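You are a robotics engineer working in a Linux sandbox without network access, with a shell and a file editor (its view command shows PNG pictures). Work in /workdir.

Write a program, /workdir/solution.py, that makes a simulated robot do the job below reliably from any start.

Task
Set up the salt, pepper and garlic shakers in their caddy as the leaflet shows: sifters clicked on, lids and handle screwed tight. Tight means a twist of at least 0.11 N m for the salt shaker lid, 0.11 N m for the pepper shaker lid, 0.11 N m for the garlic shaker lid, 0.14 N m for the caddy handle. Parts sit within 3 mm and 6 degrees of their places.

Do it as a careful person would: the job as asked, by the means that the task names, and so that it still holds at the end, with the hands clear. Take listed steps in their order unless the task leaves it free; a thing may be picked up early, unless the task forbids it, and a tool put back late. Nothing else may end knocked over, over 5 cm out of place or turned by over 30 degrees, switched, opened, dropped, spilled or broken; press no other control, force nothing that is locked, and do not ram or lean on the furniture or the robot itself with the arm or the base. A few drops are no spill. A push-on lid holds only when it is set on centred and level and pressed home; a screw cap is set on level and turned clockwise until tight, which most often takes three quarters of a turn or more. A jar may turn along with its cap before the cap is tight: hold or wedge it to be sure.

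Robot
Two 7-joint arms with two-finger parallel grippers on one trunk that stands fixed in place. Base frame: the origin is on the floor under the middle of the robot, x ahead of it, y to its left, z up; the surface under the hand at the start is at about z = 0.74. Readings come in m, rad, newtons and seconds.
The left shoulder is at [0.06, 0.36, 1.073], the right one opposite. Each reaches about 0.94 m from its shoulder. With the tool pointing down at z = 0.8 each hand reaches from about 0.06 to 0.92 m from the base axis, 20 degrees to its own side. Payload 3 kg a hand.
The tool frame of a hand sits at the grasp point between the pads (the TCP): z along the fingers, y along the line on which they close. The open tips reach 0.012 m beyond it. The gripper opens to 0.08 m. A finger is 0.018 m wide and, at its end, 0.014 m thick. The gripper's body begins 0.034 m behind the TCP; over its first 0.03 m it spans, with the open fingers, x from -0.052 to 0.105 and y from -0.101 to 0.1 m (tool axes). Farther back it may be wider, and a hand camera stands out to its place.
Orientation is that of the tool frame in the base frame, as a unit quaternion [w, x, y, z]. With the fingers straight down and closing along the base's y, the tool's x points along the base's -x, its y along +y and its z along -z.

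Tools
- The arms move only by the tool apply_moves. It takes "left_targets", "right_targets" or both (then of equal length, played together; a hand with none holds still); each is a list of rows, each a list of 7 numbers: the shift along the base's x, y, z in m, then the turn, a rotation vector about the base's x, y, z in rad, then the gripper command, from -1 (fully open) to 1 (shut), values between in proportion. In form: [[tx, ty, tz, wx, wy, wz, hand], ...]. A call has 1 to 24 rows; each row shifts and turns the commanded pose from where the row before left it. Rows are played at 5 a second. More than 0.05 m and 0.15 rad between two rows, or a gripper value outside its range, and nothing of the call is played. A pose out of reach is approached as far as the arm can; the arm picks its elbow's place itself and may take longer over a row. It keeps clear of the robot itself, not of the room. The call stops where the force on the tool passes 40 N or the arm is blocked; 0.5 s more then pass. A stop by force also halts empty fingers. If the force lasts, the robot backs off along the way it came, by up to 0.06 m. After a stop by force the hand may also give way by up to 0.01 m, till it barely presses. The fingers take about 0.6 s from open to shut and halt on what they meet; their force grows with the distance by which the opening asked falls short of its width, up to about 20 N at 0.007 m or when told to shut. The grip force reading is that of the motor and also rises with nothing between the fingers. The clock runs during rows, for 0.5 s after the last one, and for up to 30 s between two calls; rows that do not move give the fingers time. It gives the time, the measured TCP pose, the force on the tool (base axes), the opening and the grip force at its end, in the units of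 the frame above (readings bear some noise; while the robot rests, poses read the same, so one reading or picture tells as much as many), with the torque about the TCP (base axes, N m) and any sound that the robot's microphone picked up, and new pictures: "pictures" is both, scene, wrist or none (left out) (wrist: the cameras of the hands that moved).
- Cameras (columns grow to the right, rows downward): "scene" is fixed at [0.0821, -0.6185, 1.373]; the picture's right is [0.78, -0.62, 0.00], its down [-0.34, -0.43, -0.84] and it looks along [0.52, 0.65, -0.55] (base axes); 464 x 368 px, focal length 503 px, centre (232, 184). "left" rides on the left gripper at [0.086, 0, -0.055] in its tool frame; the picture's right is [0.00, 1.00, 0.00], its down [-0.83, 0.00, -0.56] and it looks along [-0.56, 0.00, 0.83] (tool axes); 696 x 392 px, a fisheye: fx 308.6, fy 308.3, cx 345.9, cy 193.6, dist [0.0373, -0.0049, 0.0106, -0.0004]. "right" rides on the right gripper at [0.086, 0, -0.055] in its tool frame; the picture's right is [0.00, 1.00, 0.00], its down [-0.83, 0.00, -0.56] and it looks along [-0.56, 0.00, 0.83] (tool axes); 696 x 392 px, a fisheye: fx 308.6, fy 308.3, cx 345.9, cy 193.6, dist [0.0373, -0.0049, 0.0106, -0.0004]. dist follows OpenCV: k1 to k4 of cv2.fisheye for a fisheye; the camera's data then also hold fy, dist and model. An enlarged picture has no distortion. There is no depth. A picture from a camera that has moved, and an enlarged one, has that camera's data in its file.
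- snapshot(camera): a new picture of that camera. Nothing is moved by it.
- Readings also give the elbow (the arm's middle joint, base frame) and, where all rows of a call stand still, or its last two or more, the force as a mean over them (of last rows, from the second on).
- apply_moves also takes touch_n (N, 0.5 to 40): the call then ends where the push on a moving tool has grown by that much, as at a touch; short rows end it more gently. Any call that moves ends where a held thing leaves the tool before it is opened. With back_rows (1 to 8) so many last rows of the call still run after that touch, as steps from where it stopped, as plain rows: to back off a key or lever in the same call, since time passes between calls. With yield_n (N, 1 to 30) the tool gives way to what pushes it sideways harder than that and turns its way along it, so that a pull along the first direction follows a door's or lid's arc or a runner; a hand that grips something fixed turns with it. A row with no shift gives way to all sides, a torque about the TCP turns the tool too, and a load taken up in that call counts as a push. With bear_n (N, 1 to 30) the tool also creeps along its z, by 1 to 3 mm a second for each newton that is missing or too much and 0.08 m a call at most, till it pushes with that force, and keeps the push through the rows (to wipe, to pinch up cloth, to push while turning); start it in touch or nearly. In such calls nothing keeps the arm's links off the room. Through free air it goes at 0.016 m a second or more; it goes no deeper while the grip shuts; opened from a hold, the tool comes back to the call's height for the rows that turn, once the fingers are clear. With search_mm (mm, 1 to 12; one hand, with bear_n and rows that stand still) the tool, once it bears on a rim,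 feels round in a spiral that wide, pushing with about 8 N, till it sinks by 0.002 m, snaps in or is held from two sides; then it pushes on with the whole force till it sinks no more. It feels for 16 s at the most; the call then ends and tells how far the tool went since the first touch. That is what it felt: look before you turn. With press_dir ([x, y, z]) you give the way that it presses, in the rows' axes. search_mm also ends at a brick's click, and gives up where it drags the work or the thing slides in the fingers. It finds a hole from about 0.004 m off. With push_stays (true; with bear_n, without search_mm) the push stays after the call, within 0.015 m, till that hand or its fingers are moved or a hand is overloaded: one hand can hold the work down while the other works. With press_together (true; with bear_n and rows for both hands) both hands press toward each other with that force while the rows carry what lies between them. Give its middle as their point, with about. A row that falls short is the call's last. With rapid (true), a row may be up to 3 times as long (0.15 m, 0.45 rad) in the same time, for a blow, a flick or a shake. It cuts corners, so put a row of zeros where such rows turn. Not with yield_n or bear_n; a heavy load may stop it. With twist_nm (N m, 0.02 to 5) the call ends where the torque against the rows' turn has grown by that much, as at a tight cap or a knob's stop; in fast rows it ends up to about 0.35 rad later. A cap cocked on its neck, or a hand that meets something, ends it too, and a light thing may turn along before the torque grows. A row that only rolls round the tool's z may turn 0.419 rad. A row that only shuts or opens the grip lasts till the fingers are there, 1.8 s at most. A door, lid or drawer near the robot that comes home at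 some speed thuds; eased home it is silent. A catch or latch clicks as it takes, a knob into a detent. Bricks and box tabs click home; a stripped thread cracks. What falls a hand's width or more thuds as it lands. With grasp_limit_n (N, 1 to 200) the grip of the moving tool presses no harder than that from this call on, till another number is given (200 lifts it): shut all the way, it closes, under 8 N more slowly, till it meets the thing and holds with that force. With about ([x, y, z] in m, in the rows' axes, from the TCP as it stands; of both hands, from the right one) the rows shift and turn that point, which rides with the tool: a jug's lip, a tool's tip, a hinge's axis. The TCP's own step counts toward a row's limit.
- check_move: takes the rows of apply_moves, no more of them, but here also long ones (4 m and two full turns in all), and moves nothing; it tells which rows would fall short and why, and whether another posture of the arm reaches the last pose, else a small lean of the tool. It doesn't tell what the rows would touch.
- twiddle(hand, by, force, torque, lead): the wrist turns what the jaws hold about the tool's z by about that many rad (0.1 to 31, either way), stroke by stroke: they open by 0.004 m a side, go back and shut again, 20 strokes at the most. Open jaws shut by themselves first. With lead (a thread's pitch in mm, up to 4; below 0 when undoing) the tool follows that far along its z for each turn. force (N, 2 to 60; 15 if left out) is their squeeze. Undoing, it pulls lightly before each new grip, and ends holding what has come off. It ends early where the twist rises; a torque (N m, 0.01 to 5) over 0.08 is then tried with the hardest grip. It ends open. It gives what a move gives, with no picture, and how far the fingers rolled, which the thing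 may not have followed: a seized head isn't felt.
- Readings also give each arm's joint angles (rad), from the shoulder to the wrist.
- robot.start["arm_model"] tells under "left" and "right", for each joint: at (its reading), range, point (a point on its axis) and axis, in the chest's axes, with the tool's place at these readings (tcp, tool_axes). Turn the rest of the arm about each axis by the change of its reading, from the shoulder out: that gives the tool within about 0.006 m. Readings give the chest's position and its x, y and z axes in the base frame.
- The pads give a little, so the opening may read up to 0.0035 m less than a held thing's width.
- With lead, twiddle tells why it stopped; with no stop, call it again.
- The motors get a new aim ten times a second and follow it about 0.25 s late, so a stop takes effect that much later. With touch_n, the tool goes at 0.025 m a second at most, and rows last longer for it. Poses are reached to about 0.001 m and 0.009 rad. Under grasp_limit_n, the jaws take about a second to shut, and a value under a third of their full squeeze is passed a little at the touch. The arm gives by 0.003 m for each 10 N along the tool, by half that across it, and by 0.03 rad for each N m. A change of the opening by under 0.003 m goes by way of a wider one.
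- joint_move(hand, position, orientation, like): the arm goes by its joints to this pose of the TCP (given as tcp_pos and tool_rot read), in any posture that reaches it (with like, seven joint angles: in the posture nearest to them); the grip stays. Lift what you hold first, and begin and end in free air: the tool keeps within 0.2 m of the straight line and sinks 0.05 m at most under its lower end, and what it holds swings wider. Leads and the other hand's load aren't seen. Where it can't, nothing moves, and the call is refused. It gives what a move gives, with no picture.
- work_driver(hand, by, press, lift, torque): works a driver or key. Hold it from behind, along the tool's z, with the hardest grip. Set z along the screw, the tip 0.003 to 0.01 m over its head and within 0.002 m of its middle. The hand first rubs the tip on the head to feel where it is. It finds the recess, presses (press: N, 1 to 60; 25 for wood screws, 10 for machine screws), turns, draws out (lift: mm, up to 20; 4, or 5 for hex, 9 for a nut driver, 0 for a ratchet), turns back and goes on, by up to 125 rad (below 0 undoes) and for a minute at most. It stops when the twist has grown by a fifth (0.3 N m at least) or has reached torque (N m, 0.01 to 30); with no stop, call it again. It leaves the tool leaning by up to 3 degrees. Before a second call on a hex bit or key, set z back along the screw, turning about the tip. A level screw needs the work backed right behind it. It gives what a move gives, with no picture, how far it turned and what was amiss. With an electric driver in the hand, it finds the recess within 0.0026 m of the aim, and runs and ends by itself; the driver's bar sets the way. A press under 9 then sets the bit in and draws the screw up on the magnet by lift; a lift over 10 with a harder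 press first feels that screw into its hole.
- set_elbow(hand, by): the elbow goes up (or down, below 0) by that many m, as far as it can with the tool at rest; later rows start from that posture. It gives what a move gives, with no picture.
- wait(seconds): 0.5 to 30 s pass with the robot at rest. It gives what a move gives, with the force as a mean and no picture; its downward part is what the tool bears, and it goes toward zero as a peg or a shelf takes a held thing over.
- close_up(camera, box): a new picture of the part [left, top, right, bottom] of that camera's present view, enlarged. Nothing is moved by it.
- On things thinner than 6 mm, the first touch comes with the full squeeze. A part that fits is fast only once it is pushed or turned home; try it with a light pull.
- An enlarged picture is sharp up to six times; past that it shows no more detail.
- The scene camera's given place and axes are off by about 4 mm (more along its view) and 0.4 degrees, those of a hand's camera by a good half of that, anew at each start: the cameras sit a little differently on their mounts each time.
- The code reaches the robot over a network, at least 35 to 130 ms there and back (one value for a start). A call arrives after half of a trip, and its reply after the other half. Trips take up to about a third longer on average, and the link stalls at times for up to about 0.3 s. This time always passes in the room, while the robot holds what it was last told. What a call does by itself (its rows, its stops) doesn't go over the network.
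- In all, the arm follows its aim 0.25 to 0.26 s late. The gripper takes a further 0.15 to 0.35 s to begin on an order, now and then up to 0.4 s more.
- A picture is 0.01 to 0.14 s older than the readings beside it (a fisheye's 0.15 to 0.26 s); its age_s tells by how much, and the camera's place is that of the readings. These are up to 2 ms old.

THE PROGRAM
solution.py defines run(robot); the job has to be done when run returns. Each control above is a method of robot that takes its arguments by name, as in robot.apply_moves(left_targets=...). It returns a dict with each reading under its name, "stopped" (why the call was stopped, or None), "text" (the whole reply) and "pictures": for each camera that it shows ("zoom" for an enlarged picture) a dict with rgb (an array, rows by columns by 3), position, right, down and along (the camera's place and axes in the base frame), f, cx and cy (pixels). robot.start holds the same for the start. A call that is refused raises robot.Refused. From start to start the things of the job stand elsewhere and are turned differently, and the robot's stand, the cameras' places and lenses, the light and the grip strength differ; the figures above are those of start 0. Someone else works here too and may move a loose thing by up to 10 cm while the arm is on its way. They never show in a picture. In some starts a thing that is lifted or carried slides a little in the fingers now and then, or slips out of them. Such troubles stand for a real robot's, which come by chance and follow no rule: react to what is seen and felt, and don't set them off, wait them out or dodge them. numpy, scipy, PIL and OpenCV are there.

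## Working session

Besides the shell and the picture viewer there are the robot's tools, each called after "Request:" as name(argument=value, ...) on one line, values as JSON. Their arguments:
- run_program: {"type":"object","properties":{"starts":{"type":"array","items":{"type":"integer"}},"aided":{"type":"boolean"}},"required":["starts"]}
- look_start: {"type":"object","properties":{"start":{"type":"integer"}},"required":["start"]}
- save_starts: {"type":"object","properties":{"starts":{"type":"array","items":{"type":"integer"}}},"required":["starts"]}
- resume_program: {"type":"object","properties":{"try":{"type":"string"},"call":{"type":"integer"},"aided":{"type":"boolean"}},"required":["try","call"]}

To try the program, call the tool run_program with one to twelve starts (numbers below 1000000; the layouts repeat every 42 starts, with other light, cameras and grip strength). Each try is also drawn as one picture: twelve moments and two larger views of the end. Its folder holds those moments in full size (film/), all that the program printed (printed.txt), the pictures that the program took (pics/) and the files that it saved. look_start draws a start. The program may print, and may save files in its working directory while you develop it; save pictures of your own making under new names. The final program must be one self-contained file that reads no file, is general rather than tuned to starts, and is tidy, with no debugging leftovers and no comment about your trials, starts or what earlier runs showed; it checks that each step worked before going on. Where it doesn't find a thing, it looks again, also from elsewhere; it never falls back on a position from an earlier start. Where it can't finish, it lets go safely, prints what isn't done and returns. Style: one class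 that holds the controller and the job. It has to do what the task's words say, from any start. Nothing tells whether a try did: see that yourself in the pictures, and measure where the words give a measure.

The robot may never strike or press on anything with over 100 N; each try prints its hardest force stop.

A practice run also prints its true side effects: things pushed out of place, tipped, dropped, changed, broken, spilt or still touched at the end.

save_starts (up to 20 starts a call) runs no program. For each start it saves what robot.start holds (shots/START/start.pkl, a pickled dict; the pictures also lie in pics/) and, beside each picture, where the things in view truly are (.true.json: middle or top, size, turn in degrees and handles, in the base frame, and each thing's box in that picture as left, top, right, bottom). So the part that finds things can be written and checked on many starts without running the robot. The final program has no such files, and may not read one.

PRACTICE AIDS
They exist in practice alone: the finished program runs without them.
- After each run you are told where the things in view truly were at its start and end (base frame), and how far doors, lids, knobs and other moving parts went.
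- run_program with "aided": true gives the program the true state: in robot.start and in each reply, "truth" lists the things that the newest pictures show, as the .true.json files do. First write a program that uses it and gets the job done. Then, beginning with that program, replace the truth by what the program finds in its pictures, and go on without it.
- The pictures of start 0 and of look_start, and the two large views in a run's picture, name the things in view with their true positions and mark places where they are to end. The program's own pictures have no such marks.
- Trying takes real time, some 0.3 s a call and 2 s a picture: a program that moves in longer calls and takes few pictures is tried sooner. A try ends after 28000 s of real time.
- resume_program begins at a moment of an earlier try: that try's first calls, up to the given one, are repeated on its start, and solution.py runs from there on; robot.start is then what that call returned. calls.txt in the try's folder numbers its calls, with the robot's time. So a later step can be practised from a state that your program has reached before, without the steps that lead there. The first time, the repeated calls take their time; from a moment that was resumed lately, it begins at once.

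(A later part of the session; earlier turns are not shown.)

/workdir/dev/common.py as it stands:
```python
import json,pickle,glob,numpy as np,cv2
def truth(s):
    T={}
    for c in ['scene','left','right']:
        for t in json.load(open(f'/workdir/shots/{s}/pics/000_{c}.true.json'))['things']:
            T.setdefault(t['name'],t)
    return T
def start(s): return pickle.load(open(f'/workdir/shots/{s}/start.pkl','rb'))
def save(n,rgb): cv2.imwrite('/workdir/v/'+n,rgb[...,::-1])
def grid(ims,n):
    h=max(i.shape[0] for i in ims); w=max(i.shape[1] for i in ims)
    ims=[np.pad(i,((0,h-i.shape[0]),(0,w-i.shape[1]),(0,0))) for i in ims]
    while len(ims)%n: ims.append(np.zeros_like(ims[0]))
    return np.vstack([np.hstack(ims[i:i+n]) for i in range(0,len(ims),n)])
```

View /workdir/v/sc0.png

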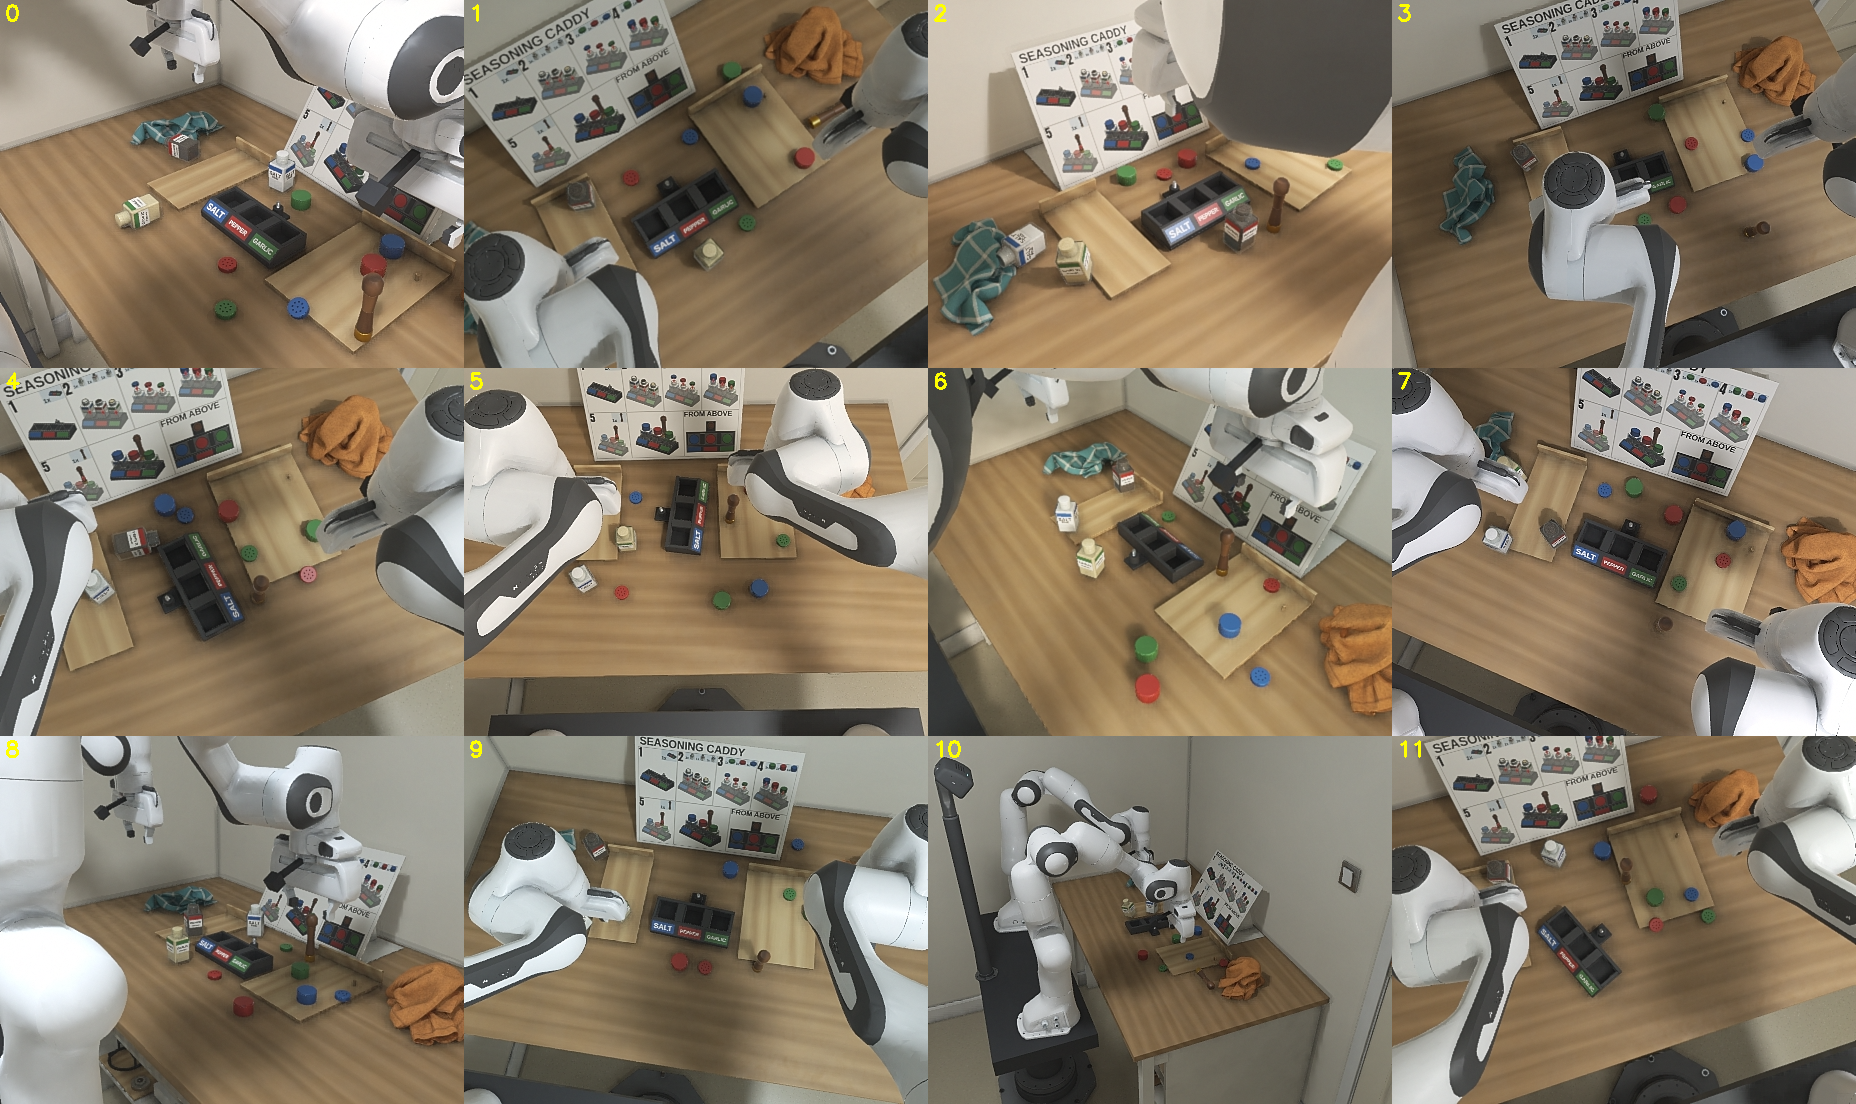

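```bash
cd /workdir/dev; python3 -c "
from common import *
for s in list(range(42)):
    T=truth(s)
    o=f'{s:2d} '
    for n in ['salt sifter','pepper sifter','garlic sifter','salt shaker lid','pepper shaker lid','garlic shaker lid']:
        t=T.get(n)
        o+= (f\"{t['centre'][0]:.2f},{t['centre'][1]:.2f},{t['centre'][2]:.3f} t{t['tilt']} | \" if t else 'NONE | ')
    for n in ['shaker jar board','shaker lid board','seasoning leaflet']:
        t=T.get(n)
        o+= (f\"{t['centre'][0]:.2f},{t['centre'][1]:.2f} y{t['yaw']:.0f} | \" if t else 'NONE | ')
    print(o)
names=set()
for s in range(42): names|=set(truth(s))
print(names)
"
cat > /workdir/solution.py <<'E'
import numpy as np
from PIL import Image
def run(robot):
    print([m for m in dir(robot) if not m.startswith('_')])
    p=robot.start['pictures']['scene']
    for i,box in enumerate([[0,0,120,95],[100,0,240,110],[0,80,130,185],[110,50,240,155],[160,160,290,265]]):
        r=robot.close_up(camera='scene',box=box)
        print(r['text'], r['pictures'].keys(), {k:(v if k!='rgb' else v.shape) for k,v in r['pictures']['zoom'].items()})
E
```

```text
 0 0.53,-0.23,0.752 t27 | 0.51,-0.07,0.745 t0 | 0.44,-0.16,0.745 t0 | 0.77,-0.24,0.762 t0 | 0.69,-0.26,0.762 t0 | 0.75,-0.02,0.753 t0 | 0.67,0.19 y-90 | 0.67,-0.25 y-90 | 0.93,-0.07 y-94 | 
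 1 0.76,-0.07,0.745 t0 | 0.75,0.09,0.745 t0 | 0.52,-0.06,0.745 t0 | 0.75,-0.24,0.762 t0 | 0.57,-0.24,0.762 t0 | 0.83,-0.24,0.753 t0 | 0.67,0.24 y-95 | 0.67,-0.20 y-90 | NONE | 
 2 0.66,-0.20,0.754 t0 | 0.76,-0.03,0.745 t0 | 0.55,-0.35,0.754 t0 | 0.70,-0.33,0.762 t0 | 0.77,-0.10,0.753 t0 | 0.80,0.05,0.753 t0 | 0.67,0.19 y-90 | 0.64,-0.26 y-84 | NONE | 
 3 0.63,-0.29,0.754 t0 | 0.66,-0.14,0.754 t0 | 0.51,0.05,0.745 t0 | 0.55,-0.27,0.762 t0 | 0.52,-0.04,0.753 t0 | 0.77,-0.08,0.759 t16 | 0.68,0.24 y-92 | 0.67,-0.20 y-90 | NONE | 
 4 0.79,-0.02,0.745 t0 | 0.57,-0.21,0.750 t17 | 0.66,-0.12,0.754 t0 | 0.83,0.01,0.753 t0 | 0.76,-0.11,0.762 t0 | 0.65,-0.26,0.762 t0 | 0.70,0.23 y-90 | 0.72,-0.20 y-90 | NONE | 
 5 0.72,0.18,0.745 t0 | 0.45,0.21,0.745 t0 | 0.58,-0.21,0.754 t0 | 0.45,-0.14,0.753 t0 | 0.74,-0.14,0.762 t0 | 0.42,-0.04,0.753 t0 | 0.67,0.29 y-90 | 0.67,-0.15 y-90 | NONE | 
 6 0.59,-0.39,0.745 t0 | 0.77,-0.26,0.754 t0 | 0.76,0.07,0.745 t0 | 0.62,-0.28,0.762 t0 | 0.41,-0.28,0.753 t0 | 0.46,-0.21,0.753 t0 | 0.65,0.19 y-91 | 0.67,-0.25 y-90 | 0.93,-0.07 y-88 | 
 7 0.75,0.12,0.745 t0 | 0.69,-0.21,0.754 t0 | 0.60,-0.13,0.754 t0 | 0.77,-0.21,0.762 t0 | 0.75,-0.06,0.753 t0 | 0.78,0.06,0.753 t0 | 0.66,0.24 y-86 | 0.67,-0.20 y-90 | NONE | 
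 8 0.72,-0.24,0.754 t0 | 0.57,0.03,0.745 t0 | 0.82,0.04,0.745 t0 | 0.65,-0.20,0.762 t0 | 0.52,-0.14,0.753 t0 | 0.73,-0.10,0.762 t0 | 0.72,0.29 y-90 | 0.72,-0.15 y-90 | NONE | 
 9 0.90,-0.33,0.745 t0 | 0.50,-0.12,0.745 t0 | 0.74,-0.32,0.754 t0 | 0.79,-0.15,0.753 t0 | 0.50,-0.05,0.753 t0 | 0.69,-0.38,0.762 t0 | 0.67,0.14 y-90 | 0.67,-0.30 y-90 | NONE | 
10 0.65,-0.21,0.754 t0 | 0.76,-0.30,0.752 t25 | 0.52,-0.24,0.745 t0 | 0.77,-0.04,0.753 t0 | 0.47,-0.13,0.753 t0 | 0.65,-0.07,0.753 t0 | 0.67,0.24 y-90 | 0.67,-0.20 y-90 | 0.94,0.03 y-90 | 
11 0.63,-0.20,0.754 t0 | 0.58,-0.09,0.753 t30 | 0.56,-0.22,0.745 t0 | 0.81,-0.02,0.753 t0 | 0.93,-0.18,0.753 t0 | 0.65,-0.11,0.762 t0 | 0.72,0.29 y-94 | 0.72,-0.15 y-90 | 0.99,0.07 y-90 | 
12 0.74,-0.02,0.745 t0 | 0.47,0.16,0.745 t0 | 0.75,0.06,0.745 t0 | 0.50,0.04,0.753 t0 | 0.72,-0.18,0.762 t0 | 0.52,-0.20,0.759 t19 | 0.67,0.29 y-90 | 0.67,-0.15 y-90 | 0.93,0.06 y-94 | 
13 0.51,0.06,0.745 t0 | 0.52,0.12,0.745 t0 | 0.76,-0.02,0.745 t0 | 0.49,-0.22,0.753 t0 | 0.79,-0.17,0.762 t0 | 0.59,-0.15,0.762 t0 | 0.68,0.29 y-88 | 0.68,-0.16 y-89 | 0.93,0.10 y-91 | 
14 0.42,-0.10,0.745 t0 | 0.67,-0.19,0.754 t0 | 0.57,-0.05,0.754 t0 | 0.50,0.21,0.753 t0 | 0.78,-0.04,0.762 t0 | 0.83,-0.20,0.753 t0 | 0.66,0.34 y-86 | 0.67,-0.10 y-90 | NONE | 
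15 0.77,-0.04,0.745 t0 | 0.47,-0.20,0.745 t0 | 0.63,-0.09,0.752 t24 | 0.69,-0.26,0.762 t0 | 0.73,0.10,0.753 t0 | 0.53,-0.11,0.759 t18 | 0.67,0.23 y-93 | 0.67,-0.20 y-90 | NONE | 
16 0.80,0.06,0.745 t0 | 0.86,0.03,0.745 t0 | 0.81,-0.15,0.754 t0 | 0.89,-0.05,0.753 t0 | 0.79,-0.04,0.753 t0 | 0.71,-0.25,0.762 t0 | 0.77,0.24 y-90 | 0.79,-0.21 y-94 | NONE | 
17 0.69,-0.28,0.754 t0 | 0.55,0.00,0.745 t0 | 0.63,-0.20,0.754 t0 | 0.69,-0.20,0.762 t0 | 0.55,-0.15,0.753 t0 | 0.89,-0.26,0.753 t0 | 0.72,0.23 y-90 | 0.72,-0.20 y-90 | 0.98,0.02 y-92 | 
18 0.41,-0.07,0.745 t0 | 0.86,-0.14,0.745 t0 | 0.64,-0.08,0.754 t0 | 0.79,0.06,0.753 t0 | 0.51,0.07,0.753 t0 | 0.48,0.17,0.753 t0 | 0.65,0.33 y-88 | 0.67,-0.10 y-90 | 0.94,0.13 y-89 | 
19 0.80,0.18,0.745 t0 | 0.52,-0.02,0.745 t0 | 0.79,-0.01,0.745 t0 | 0.52,-0.11,0.753 t0 | 0.48,0.11,0.753 t0 | 0.64,-0.23,0.762 t0 | 0.67,0.29 y-90 | 0.68,-0.16 y-94 | NONE | 
20 0.81,0.01,0.745 t0 | 0.51,-0.01,0.745 t0 | 0.66,-0.34,0.754 t0 | 0.64,-0.24,0.762 t0 | 0.59,-0.35,0.762 t0 | 0.74,-0.01,0.753 t0 | 0.67,0.19 y-90 | 0.67,-0.25 y-90 | 0.94,-0.03 y-90 | 
21 0.56,-0.21,0.754 t0 | 0.74,-0.14,0.754 t0 | 0.62,-0.12,0.754 t0 | 0.77,-0.28,0.762 t0 | 0.52,-0.15,0.758 t15 | 0.76,-0.20,0.762 t0 | 0.66,0.25 y-92 | 0.67,-0.20 y-90 | NONE | 
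22 0.56,-0.04,0.745 t0 | 0.62,-0.16,0.754 t0 | 0.82,0.01,0.745 t0 | 0.58,-0.22,0.761 t24 | 0.77,0.10,0.753 t0 | 0.75,-0.18,0.762 t0 | 0.73,0.29 y-90 | 0.72,-0.15 y-90 | NONE | 
23 0.78,-0.14,0.754 t0 | 0.74,-0.03,0.754 t0 | 0.52,0.13,0.745 t0 | 0.50,0.05,0.753 t0 | 0.69,-0.14,0.762 t0 | 0.61,-0.10,0.762 t0 | 0.68,0.34 y-101 | 0.68,-0.10 y-87 | NONE | 
24 0.51,-0.04,0.745 t0 | 0.74,-0.01,0.745 t0 | 0.57,-0.13,0.754 t0 | 0.62,-0.28,0.762 t0 | 0.76,-0.09,0.759 t17 | 0.56,-0.28,0.762 t0 | 0.67,0.24 y-90 | 0.67,-0.20 y-92 | NONE | 
25 0.83,-0.23,0.745 t0 | 0.51,-0.11,0.745 t0 | 0.71,-0.19,0.754 t0 | 0.60,-0.31,0.758 t15 | 0.80,0.02,0.753 t0 | 0.60,-0.21,0.762 t0 | 0.65,0.24 y-95 | 0.67,-0.20 y-90 | 0.94,0.03 y-90 | 
26 0.80,-0.15,0.745 t0 | 0.81,-0.06,0.745 t0 | 0.61,-0.32,0.754 t0 | 0.54,-0.32,0.762 t0 | 0.72,-0.32,0.762 t0 | 0.79,0.01,0.753 t0 | 0.67,0.14 y-91 | 0.67,-0.31 y-93 | NONE | 
27 0.74,-0.25,0.752 t23 | 0.65,-0.16,0.754 t0 | 0.59,-0.12,0.754 t0 | 0.59,-0.24,0.760 t21 | 0.73,-0.19,0.762 t0 | 0.72,-0.06,0.762 t0 | 0.72,0.28 y-92 | 0.72,-0.15 y-90 | NONE | 
28 0.88,-0.18,0.754 t0 | 0.60,0.14,0.745 t0 | 0.67,-0.13,0.754 t0 | 0.89,0.06,0.753 t0 | 0.61,-0.14,0.753 t0 | 0.85,-0.28,0.762 t0 | 0.77,0.24 y-90 | 0.77,-0.22 y-89 | NONE | 
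29 0.51,-0.12,0.745 t0 | 0.70,-0.34,0.754 t0 | 0.76,-0.04,0.745 t0 | 0.47,-0.30,0.753 t0 | 0.59,-0.35,0.762 t0 | 0.65,-0.25,0.762 t0 | 0.65,0.19 y-88 | 0.67,-0.25 y-90 | 0.93,0.10 y-92 | 
30 0.65,-0.20,0.754 t0 | 0.78,0.15,0.745 t0 | 0.63,-0.11,0.754 t0 | 0.72,-0.04,0.762 t0 | 0.56,-0.05,0.762 t0 | 0.76,0.06,0.753 t0 | 0.67,0.34 y-90 | 0.67,-0.10 y-90 | NONE | 
31 0.63,-0.28,0.754 t0 | 0.84,-0.26,0.745 t0 | 0.72,-0.22,0.754 t0 | 0.52,-0.14,0.758 t14 | 0.76,-0.05,0.753 t0 | 0.67,-0.06,0.753 t0 | 0.67,0.24 y-90 | 0.67,-0.20 y-90 | 0.93,0.03 y-91 | 
32 0.81,-0.13,0.754 t0 | 0.83,0.10,0.745 t0 | 0.83,-0.20,0.754 t0 | 0.62,-0.11,0.762 t0 | 0.59,-0.02,0.753 t0 | 0.58,-0.24,0.759 t18 | 0.71,0.29 y-97 | 0.72,-0.15 y-90 | NONE | 
33 0.80,-0.28,0.754 t0 | 0.77,-0.34,0.754 t0 | 0.67,-0.34,0.754 t0 | 0.61,-0.19,0.753 t0 | 0.62,-0.05,0.753 t0 | 0.88,-0.04,0.753 t0 | 0.77,0.19 y-90 | NONE | NONE | 
34 0.57,-0.01,0.745 t0 | 0.54,0.09,0.745 t0 | 0.82,-0.18,0.754 t0 | 0.54,-0.08,0.753 t0 | 0.73,-0.30,0.762 t0 | 0.65,-0.28,0.762 t0 | 0.72,0.24 y-88 | 0.73,-0.20 y-93 | NONE | 
35 0.75,-0.14,0.753 t30 | 0.87,-0.34,0.754 t0 | 0.60,-0.05,0.745 t0 | 0.77,-0.29,0.762 t0 | 0.75,-0.36,0.760 t20 | 0.87,-0.26,0.762 t0 | 0.76,0.20 y-96 | NONE | NONE | 
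36 0.61,-0.20,0.745 t0 | 0.59,0.02,0.745 t0 | 0.49,-0.27,0.745 t0 | 0.72,-0.39,0.762 t0 | 0.59,-0.07,0.753 t0 | 0.78,-0.29,0.762 t0 | 0.77,0.15 y-91 | NONE | NONE | 
37 0.83,-0.30,0.745 t0 | 0.62,-0.18,0.754 t0 | 0.76,-0.17,0.754 t0 | 0.74,-0.05,0.753 t0 | 0.41,-0.16,0.753 t0 | 0.67,-0.27,0.762 t0 | 0.68,0.23 y-91 | 0.67,-0.20 y-90 | NONE | 
38 0.76,-0.06,0.754 t0 | 0.56,0.07,0.745 t0 | 0.79,0.00,0.745 t0 | 0.73,-0.14,0.762 t0 | 0.74,-0.24,0.762 t0 | 0.59,-0.23,0.762 t0 | 0.74,0.29 y-87 | 0.72,-0.15 y-90 | NONE | 
39 0.63,-0.18,0.754 t0 | 0.58,-0.26,0.754 t0 | 0.75,0.08,0.745 t0 | 0.74,0.00,0.753 t0 | 0.51,-0.11,0.753 t0 | 0.74,-0.10,0.762 t0 | 0.67,0.24 y-90 | 0.67,-0.20 y-90 | NONE | 
40 0.77,-0.33,0.754 t0 | 0.81,-0.15,0.745 t0 | 0.47,-0.21,0.745 t0 | 0.55,-0.13,0.753 t0 | 0.65,-0.39,0.762 t0 | 0.68,-0.23,0.762 t0 | 0.72,0.14 y-90 | 0.73,-0.31 y-95 | NONE | 
41 0.53,0.05,0.745 t0 | 0.85,0.06,0.745 t0 | 0.53,-0.04,0.745 t0 | 0.52,-0.23,0.753 t0 | 0.57,-0.15,0.758 t14 | 0.78,-0.28,0.762 t0 | 0.72,0.19 y-90 | 0.72,-0.25 y-90 | NONE | 
{'teal towel', 'garlic shaker', 'garlic sifter', 'seasoning leaflet', 'iron caddy', 'salt shaker', 'garlic shaker lid', 'salt shaker lid', 'shaker lid board', 'pepper shaker lid', 'orange t-shirt', 'caddy handle', 'salt sifter', 'shaker jar board', 'pepper shaker', 'pepper sifter'}
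```

Request:
run_program(starts=[1], aided=true)

```text
start 1: the program ran to its end; ended at 0 s after 5 calls; force stops 0; side effects: none; picture: runs/005_start1/film.png
truly, at the start (base frame, m): iron caddy middle [0.633, 0.038, 0.762], turned -91.0 degrees; salt shaker middle [0.66, 0.392, 0.763], turned -167.0 degrees; pepper shaker middle [0.757, 0.203, 0.795], turned 157.0 degrees; garlic shaker middle [0.509, 0.05, 0.786], turned -83.0 degrees; salt sifter middle [0.755, -0.069, 0.745], turned 9.0 degrees; salt shaker lid middle [0.752, -0.238, 0.762], turned 84.0 degrees; pepper sifter middle [0.747, 0.092, 0.745], turned 75.0 degrees; pepper shaker lid middle [0.568, -0.245, 0.762], turned 145.0 degrees; garlic sifter middle [0.522, -0.06, 0.745], turned 105.0 degrees; garlic shaker lid middle [0.833, -0.238, 0.753], turned 149.0 degrees; caddy handle middle [0.622, -0.372, 0.754], turned 177.0 degrees; shaker jar board middle [0.672, 0.245, 0.759], turned -95.0 degrees; shaker lid board middle [0.67, -0.197, 0.759], turned -90.0 degrees; teal towel middle [0.735, 0.452, 0.765], its own corners [[0.858, 0.428, 0.744], [0.762, 0.462, 0.741], [0.608, 0.502, 0.741], [0.758, 0.528, 0.741]], 19% lying open; orange t-shirt middle [0.776, -0.433, 0.772], its own corners (two of the hem, then the upper outer ends) [[0.769, -0.354, 0.741], [0.778, -0.426, 0.741], [0.676, -0.482, 0.741], [0.851, -0.378, 0.741]], the middle of its top edge [0.751, -0.517, 0.745], 20% lying open
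truly, at the end (base frame, m): iron caddy middle [0.633, 0.038, 0.762], turned -91.0 degrees; salt shaker middle [0.66, 0.392, 0.763], turned -167.0 degrees; pepper shaker middle [0.757, 0.203, 0.795], turned 157.0 degrees; garlic shaker middle [0.509, 0.05, 0.786], turned -83.0 degrees; salt sifter middle [0.755, -0.069, 0.745], turned 9.0 degrees; salt shaker lid middle [0.752, -0.238, 0.762], turned 84.0 degrees; pepper sifter middle [0.747, 0.092, 0.745], turned 75.0 degrees; pepper shaker lid middle [0.568, -0.245, 0.762], turned 145.0 degrees; garlic sifter middle [0.522, -0.06, 0.745], turned 105.0 degrees; garlic shaker lid middle [0.833, -0.238, 0.753], turned 149.0 degrees; caddy handle middle [0.622, -0.372, 0.754], turned 177.0 degrees; shaker jar board middle [0.672, 0.245, 0.759], turned -95.0 degrees; shaker lid board middle [0.67, -0.197, 0.759], turned -90.0 degrees; teal towel middle [0.735, 0.452, 0.765], its own corners [[0.858, 0.428, 0.744], [0.762, 0.462, 0.741], [0.608, 0.502, 0.741], [0.758, 0.528, 0.741]], 19% lying open; orange t-shirt middle [0.776, -0.433, 0.772], its own corners (two of the hem, then the upper outer ends) [[0.769, -0.354, 0.741], [0.778, -0.426, 0.741], [0.676, -0.482, 0.741], [0.851, -0.378, 0.741]], the middle of its top edge [0.751, -0.517, 0.745], 20% lying open
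['Refused', 'start']
3.87 times; it has an f, cx and cy of its own dict_keys(['zoom']) {'position': array([0.3912, 0.1648, 1.8148]), 'right': array([-0.5564, -0.8309,  0.    ]), 'down': array([-0.7966,  0.5334, -0.2844]), 'along': array([ 0.2364, -0.1583, -0.9587]), 'f': 1954.7, 'cx': 897.1, 'cy': 711.5, 'age_s': 0.024, 'rgb': (368, 464, 3)}
3.31 times; it has an f, cx and cy of its own dict_keys(['zoom']) {'position': array([0.3912, 0.1648, 1.8148]), 'right': array([-0.5564, -0.8309,  0.    ]), 'down': array([-0.7966,  0.5334, -0.2844]), 'along': array([ 0.2364, -0.1583, -0.9587]), 'f': 1675.5, 'cx': 437.5, 'cy': 609.8, 'age_s': 0.031, 'rgb': (368, 464, 3)}
3.51 times; it has an f, cx and cy of its own dict_keys(['zoom']) {'position': array([0.3912, 0.1648, 1.8148]), 'right': array([-0.5564, -0.8309,  0.    ]), 'down': array([-0.7966,  0.5334, -0.2844]), 'along': array([ 0.2364, -0.1583, -0.9587]), 'f': 1771.8, 'cx': 813.1, 'cy': 364.5, 'age_s': 0.047, 'rgb': (368, 464, 3)}
3.51 times; it has an f, cx and cy of its own dict_keys(['zoom']) {'position': array([0.3912, 0.1648, 1.8148]), 'right': array([-0.5564, -0.8309,  0.    ]), 'down': array([-0.7966,  0.5334, -0.2844]), 'along': array([ 0.2364, -0.1583, -0.9587]), 'f': 1771.8, 'cx': 431.8, 'cy': 469.6, 'age_s': 0.031, 'rgb': (368, 464, 3)}
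3.51 times; it has an f, cx and cy of its own dict_keys(['zoom']) {'position': array([0.3912, 0.1648, 1.8148]), 'right': array([-0.5564, -0.8309,  0.    ]), 'down': array([-0.7966,  0.5334, -0.2844]), 'along': array([ 0.2364, -0.1583, -0.9587]), 'f': 1771.8, 'cx': 256.5, 'cy': 84.1, 'age_s': 0.034, 'rgb': (368, 464, 3)}
```

```bash
cd /workdir/dev; ls -R ../runs/005_start1 | head -50; cat ../runs/005_start1/calls.txt; python3 -c "
from common import *
fs=sorted(glob.glob('../runs/005_start1/pics/*zoom*.png'))
ims=[cv2.resize(cv2.imread(f)[...,::-1],None,fx=1.4,fy=1.4,interpolation=cv2.INTER_CUBIC) for f in fs]
save('a.png',grid(ims,3))
"
```

```text
../runs/005_start1:
calls.txt
film
film.png
pics
printed.txt
solution.py

../runs/005_start1/film:
00_0s.png
01_0s.png
02_0s.png
03_0s.png
04_0s.png
05_0s.png
06_0s.png
07_0s.png
08_0s.png
09_0s.png
10_0s.png
11_0s.png

../runs/005_start1/pics:
000_left.json
000_left.png
000_right.json
000_right.png
000_scene.json
000_scene.png
001_zoom.json
001_zoom.png
002_zoom.json
002_zoom.png
003_zoom.json
003_zoom.png
004_zoom.json
004_zoom.png
005_zoom.json
005_zoom.png
1 0.0 s close_up
2 0.1 s close_up
3 0.1 s close_up
4 0.2 s close_up
5 0.2 s close_up
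```

View /workdir/v/a.png

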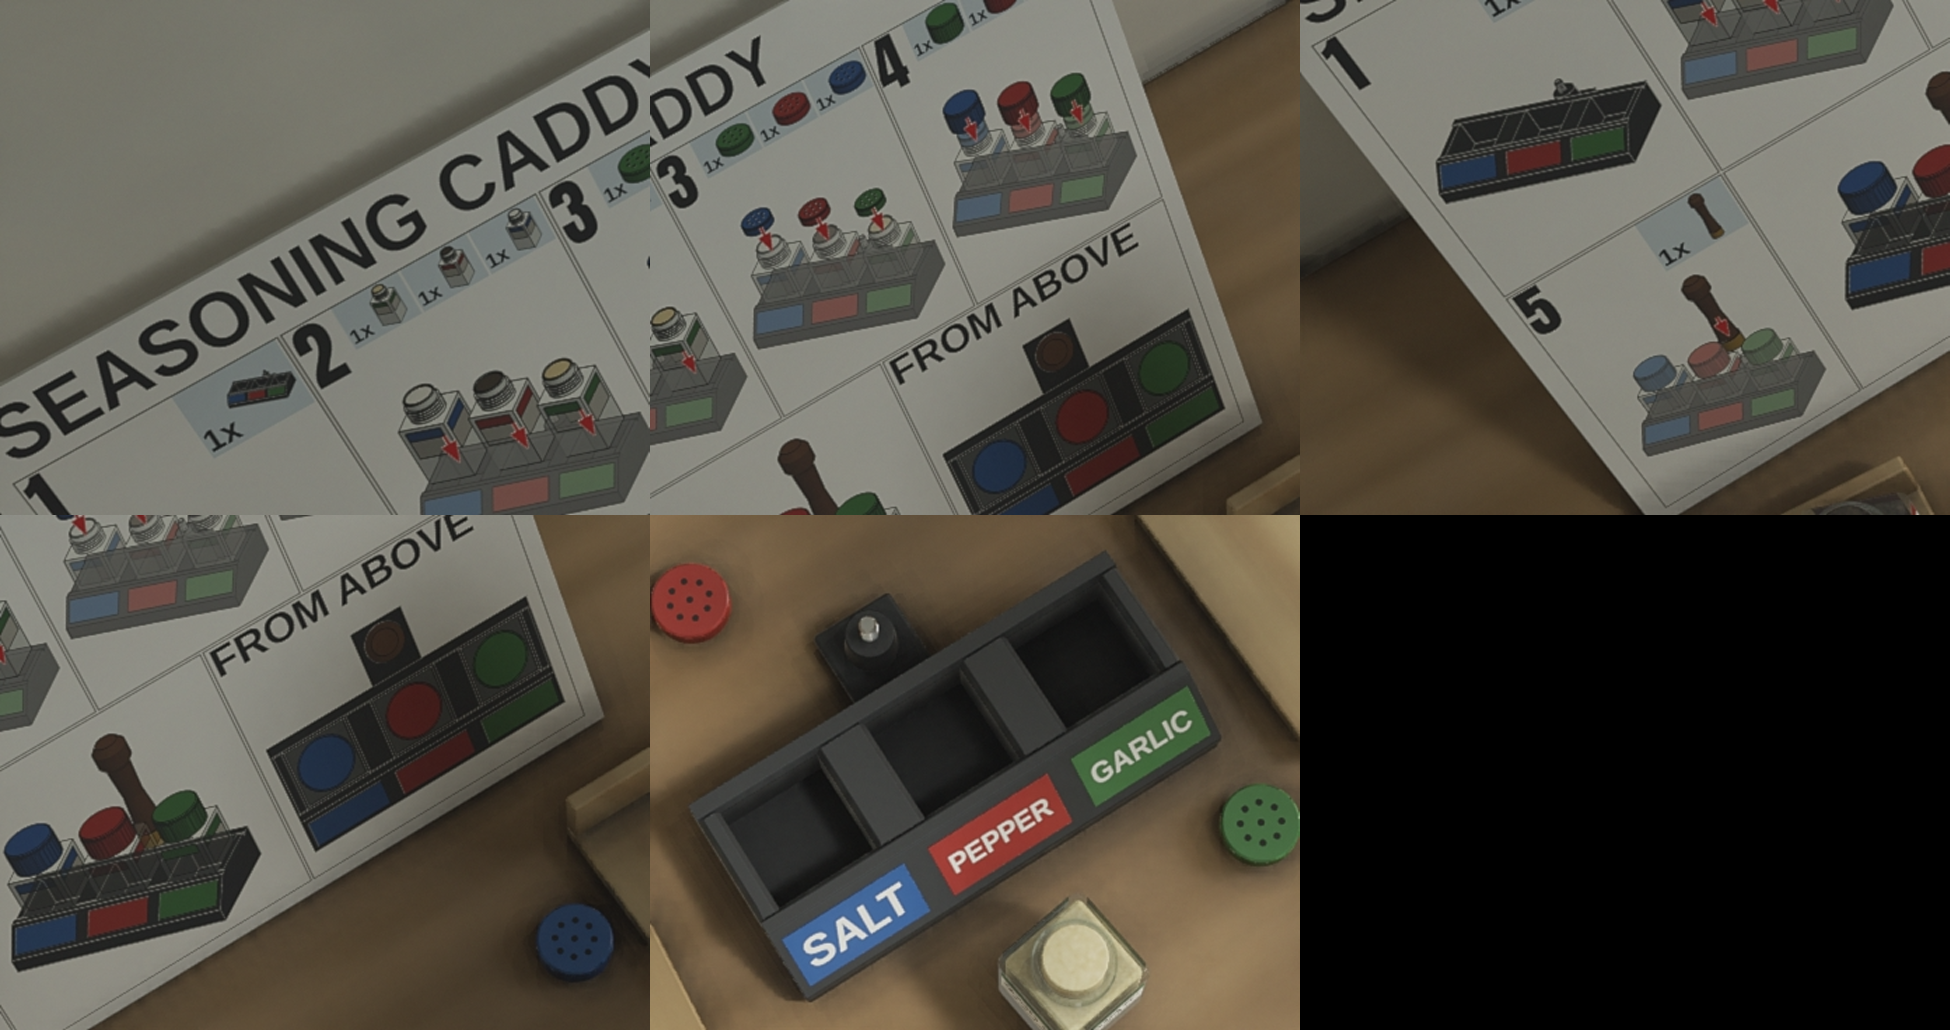

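```bash
cd /workdir; cat > dev/base0.py <<'E'
import numpy as np, pickle, cv2, time
from scipy.spatial.transform import Rotation as Rot
DOWN=np.array([[-1.,0,0],[0,1,0],[0,0,-1]])
def Rz(a): return Rot.from_rotvec([0,0,a]).as_matrix()
def Rv(v): return Rot.from_rotvec(v).as_matrix()
class B:
    def __init__(s,robot):
        s.r=robot; s.last=robot.start; s.grip={'left':-1,'right':-1}; s.log=[]
        s.T={}
        s.note(robot.start)
    def note(s,r):
        if 'left_tcp_pos' in r: s.last=r
        tr=r.get('truth')
        if tr:
            for t in (tr['things'] if isinstance(tr,dict) and 'things' in tr else tr):
                if isinstance(t,dict): s.T[t['name']]=t
        return r
    def pose(s,h):
        q=s.last[h+'_tool_rot']
        return np.array(s.last[h+'_tcp_pos']),Rot.from_quat([q[1],q[2],q[3],q[0]]).as_matrix()
    def go(s,h,p=None,R=None,g=None,step=0.04,**kw):
        p0,R0=s.pose(h)
        if g is not None: s.grip[h]=g
        d=np.zeros(3) if p is None else np.array(p)-p0
        w=np.zeros(3) if R is None else Rot.from_matrix(R@R0.T).as_rotvec()
        n=int(max(1,np.ceil(np.linalg.norm(d)/step),np.ceil(np.linalg.norm(w)/0.14)))
        rows=[[*map(float,d/n),*map(float,w/n),s.grip[h]]]*n
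        while rows:
            r=s.note(s.r.apply_moves(**{h+'_targets':rows[:24]},**kw)); rows=rows[24:]
            if r['stopped']: print('stopped',r['stopped']); break
        return r
    def snap(s,h,tag=''):
        r=s.note(s.r.snapshot(camera=h)); s.log.append((tag,h,r['pictures'][h],s.pose(h) if h!='scene' else None,r.get('truth'))); return r['pictures'][h]
    def zoom(s,h,box,tag=''):
        r=s.note(s.r.close_up(camera=h,box=[int(b) for b in box])); s.log.append((tag,h,r['pictures']['zoom'],s.pose(h) if h!='scene' else None,r.get('truth'))); return r['pictures']['zoom']
    def save(s): pickle.dump(s.log,open('log.pkl','wb'))
CAMP=np.array([0.086,0,-0.055]); CAMZ=np.array([-0.5628,0,0.8267])
def lookpose(target,dist,yaw,lean):
    # lean about the tool's y; lean=0: tool vertical
    R=Rz(yaw)@DOWN@Rv([0,lean,0])
    return np.array(target)-R@CAMZ*dist-R@CAMP,R
E
cat dev/base0.py > solution.py; cat >> solution.py <<'E'
def run(robot):
    b=B(robot)
    print(robot.start.keys()); print(str(robot.start['truth'])[:600])
    t=time.time()
    cad=np.array([0.63,-0.025,0.762])
    r=b.go('right',[0.45,-0.45,1.05]); print(r['text']); print({k:v for k,v in r.items() if k not in('text','truth')})
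    for yaw,lean,dist in [(0,0.598,0.25),(0,0,0.25),(-1.2,0,0.25),(1.2,0,0.25)]:
        p,R=lookpose(cad,dist,yaw,lean)
        r=b.go('left',p,R); print(p,b.pose('left')[0]-p,Rot.from_matrix(b.pose('left')[1]@R.T).as_rotvec(),r['left_joint angles'],r['time_s'])
        r=b.go('left',p,R); print('  again',b.pose('left')[0]-p,Rot.from_matrix(b.pose('left')[1]@R.T).as_rotvec())
        b.snap('left','caddy'); z=b.zoom('left',[200,100,500,290],'caddy')
        print({k:v for k,v in z.items() if k!='rgb'},z['rgb'].shape)
    for name,c in [('salt',[0.767,0.056,0.786]),('pepper',[0.678,0.327,0.763]),('garlic',[0.453,0.151,0.763])]:
        for yaw,lean,dist in [(0,0.598,0.22),(0,-0.2,0.2)]:
            p,R=lookpose(c,dist,yaw,lean)
            b.go('left',[*b.pose('left')[0][:2],0.97]); b.go('left',[p[0],p[1],0.97],R)
            r=b.go('left',p,R); print(name,p,b.pose('left')[0]-p,r['left_joint angles'])
            b.zoom('left',[230,125,460,260],name)
    b.go('left',[*b.pose('left')[0][:2],1.0]); b.go('left',[0.45,0.45,1.05],DOWN)
    for name,c,dist in [('sifter',[0.53,-0.235,0.752],0.25),('lid',[0.73,-0.25,0.762],0.25),('handle',[0.569,-0.336,0.81],0.3)]:
        for yaw,lean in [(0,0.598),(0,-0.2)]:
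            p,R=lookpose(c,dist,yaw,lean)
            b.go('right',[*b.pose('right')[0][:2],1.0]); b.go('right',[p[0],p[1],1.0],R)
            r=b.go('right',p,R); print(name,p,b.pose('right')[0]-p,r['right_joint angles'])
            b.zoom('right',[230,125,460,260],name)
    r=robot.check_move(right_targets=[[0.6,0,0,0,0,0,-1]]); print(r)
    print('real',time.time()-t)
    b.save()
E
```

```text
(no output)
```

Request:
run_program(starts=[0], aided=true)

```text
start 0: the program ran to its end; ended at 70 s after 68 calls; force stops 0; side effects: none; picture: runs/006_start0/film.png
truly, at the start (base frame, m): iron caddy middle [0.63, -0.025, 0.762], turned -90.0 degrees; salt shaker middle [0.767, 0.056, 0.786], turned -171.0 degrees; pepper shaker middle [0.678, 0.327, 0.763], turned 14.0 degrees; garlic shaker middle [0.453, 0.151, 0.763], turned 89.0 degrees; salt sifter middle [0.53, -0.235, 0.752], turned -18.0 degrees; salt shaker lid middle [0.766, -0.243, 0.762], turned 113.0 degrees; pepper sifter middle [0.51, -0.074, 0.745], turned -143.0 degrees; pepper shaker lid middle [0.695, -0.256, 0.762], turned -105.0 degrees; garlic sifter middle [0.439, -0.158, 0.745], turned 157.0 degrees; garlic shaker lid middle [0.754, -0.02, 0.753], turned 46.0 degrees; caddy handle middle [0.569, -0.336, 0.81], turned 178.0 degrees; shaker jar board middle [0.67, 0.19, 0.759], turned -90.0 degrees; shaker lid board middle [0.67, -0.247, 0.759], turned -90.0 degrees; teal towel middle [0.734, 0.403, 0.765], its own corners [[0.858, 0.378, 0.744], [0.761, 0.412, 0.741], [0.608, 0.452, 0.741], [0.758, 0.478, 0.741]], 19% lying open; orange t-shirt middle [0.776, -0.483, 0.772], its own corners (two of the hem, then the upper outer ends) [[0.769, -0.404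, 0.741], [0.778, -0.476, 0.741], [0.676, -0.531, 0.741], [0.851, -0.428, 0.741]], the middle of its top edge [0.752, -0.567, 0.745], 20% lying open; seasoning leaflet middle [0.934, -0.067, 0.873], turned -94.0 degrees
truly, at the end (base frame, m): iron caddy middle [0.63, -0.025, 0.762], turned -90.0 degrees; salt shaker middle [0.767, 0.056, 0.786], turned -171.0 degrees; pepper shaker middle [0.678, 0.327, 0.763], turned 14.0 degrees; garlic shaker middle [0.453, 0.151, 0.763], turned 89.0 degrees; salt sifter middle [0.53, -0.235, 0.752], turned -18.0 degrees; salt shaker lid middle [0.766, -0.243, 0.762], turned 113.0 degrees; pepper sifter middle [0.51, -0.074, 0.745], turned -143.0 degrees; pepper shaker lid middle [0.695, -0.256, 0.762], turned -105.0 degrees; garlic sifter middle [0.439, -0.158, 0.745], turned 157.0 degrees; garlic shaker lid middle [0.754, -0.02, 0.753], turned 46.0 degrees; caddy handle middle [0.569, -0.336, 0.81], turned 178.0 degrees; shaker lid board middle [0.67, -0.247, 0.759], turned -90.0 degrees; teal towel middle [0.734, 0.403, 0.765], its own corners [[0.858, 0.378, 0.744], [0.761, 0.412, 0.741], [0.608, 0.452, 0.741], [0.758, 0.478, 0.741]], 19% lying open; orange t-shirt middle [0.776, -0.483, 0.772], its own corners (two of the hem, then the upper outer ends) [[0.769, -0.404, 0.741], [0.778, -0.476, 0.741], [0.676, -0.531, 0.741], [0.851, -0.428, 0.741]], the middle of its top edge [0.752, -0.567, 0.745], 20% lying open
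r posture reaches the last pose from here)', 'truth': [{'name': 'iron caddy', 'centre': [0.63, -0.025, 0.762], 'size': [0.212, 0.138, 0.044], 'yaw': -90.0, 'tilt': 0, 'foot_top_z': [0.74, 0.784]}, {'name': 'salt shaker', 'centre': [0.767, 0.056, 0.786], 'size': [0.046, 0.046, 0.092], 'yaw': -171.0, 'tilt': 0, 'foot_top_z': [0.74, 0.832]}, {'name': 'pepper shaker', 'centre': [0.678, 0.327, 0.763], 'size': [0.046, 0.046, 0.092], 'yaw': 14.0, 'tilt': 90, 'foot_top_z': [0.74, 0.786]}, {'name': 'garlic shaker', 'centre': [0.453, 0.151, 0.763], 'size': [0.046, 0.046, 0.092], 'yaw': 89.0, 'tilt': 90, 'foot_top_z': [0.74, 0.786]}, {'name': 'salt sifter', 'centre': [0.53, -0.235, 0.752], 'size': [0.035, 0.035, 0.011], 'yaw': -18.0, 'tilt': 27, 'foot_top_z': [0.738, 0.767]}, {'name': 'salt shaker lid', 'centre': [0.766, -0.243, 0.762], 'size': [0.043, 0.043, 0.027], 'yaw': 113.0, 'tilt': 0, 'foot_top_z': [0.749, 0.776]}, {'name': 'pepper sifter', 'centre': [0.51, -0.074, 0.745], 'size': [0.035, 0.035, 0.011], 'yaw': -143.0, 'tilt': 0, 'foot_top_z': [0.74, 0.751]}, {'name': 'pepper shaker lid', 'centre': [0.695, -0.256, 0.762], 'size': [0.043, 0.043, 0.027], 'yaw': -105.0, 'tilt': 0, 'foot_top_z': [0.749, 0.776]}, {'name': 'garlic sifter', 'centre': [0.439, -0.158, 0.745], 'size': [0.035, 0.035, 0.011], 'yaw': 157.0, 'tilt': 0, 'foot_top_z': [0.74, 0.751]}, {'name': 'garlic shaker lid', 'centre': [0.754, -0.02, 0.753], 'size': [0.043, 0.043, 0.027], 'yaw': 46.0, 'tilt': 0, 'foot_top_z': [0.74, 0.767]}, {'name': 'caddy handle', 'centre': [0.569, -0.336, 0.81], 'size': [0.03, 0.03, 0.123], 'yaw': 178.0, 'tilt': 0, 'foot_top_z': [0.749, 0.872]}, {'name': 'shaker lid board', 'centre': [0.67, -0.247, 0.759], 'size': [0.2, 0.27, 0.039], 'yaw': -90.0, 'tilt': 0, 'foot_top_z': [0.74, 0.779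]}, {'name': 'teal towel', 'centre': [0.734, 0.403, 0.765], 'corners': [[0.608, 0.436, 0.757], [0.858, 0.378, 0.744], [0.847, 0.412, 0.741], [0.608, 0.469, 0.741]], 'top_z': 0.819, 'own_corners': [[0.858, 0.378, 0.744], [0.761, 0.412, 0.741], [0.608, 0.452, 0.741], [0.758, 0.478, 0.741]], 'lies_open': 0.19}, {'name': 'orange t-shirt', 'centre': [0.776, -0.483, 0.772], 'corners': [[0.657, -0.53, 0.748], [0.73, -0.581, 0.742], [0.874, -0.412, 0.744], [0.825, -0.382, 0.744]], 'top_z': 0.852, 'own_corners': [[0.769, -0.404, 0.741], [0.778, -0.476, 0.741], [0.676, -0.531, 0.741], [0.851, -0.428, 0.741]], 'lies_open': 0.2, 'neck': [0.752, -0.567, 0.745]}], 'pictures': {}}
real 117.26844787597656
```

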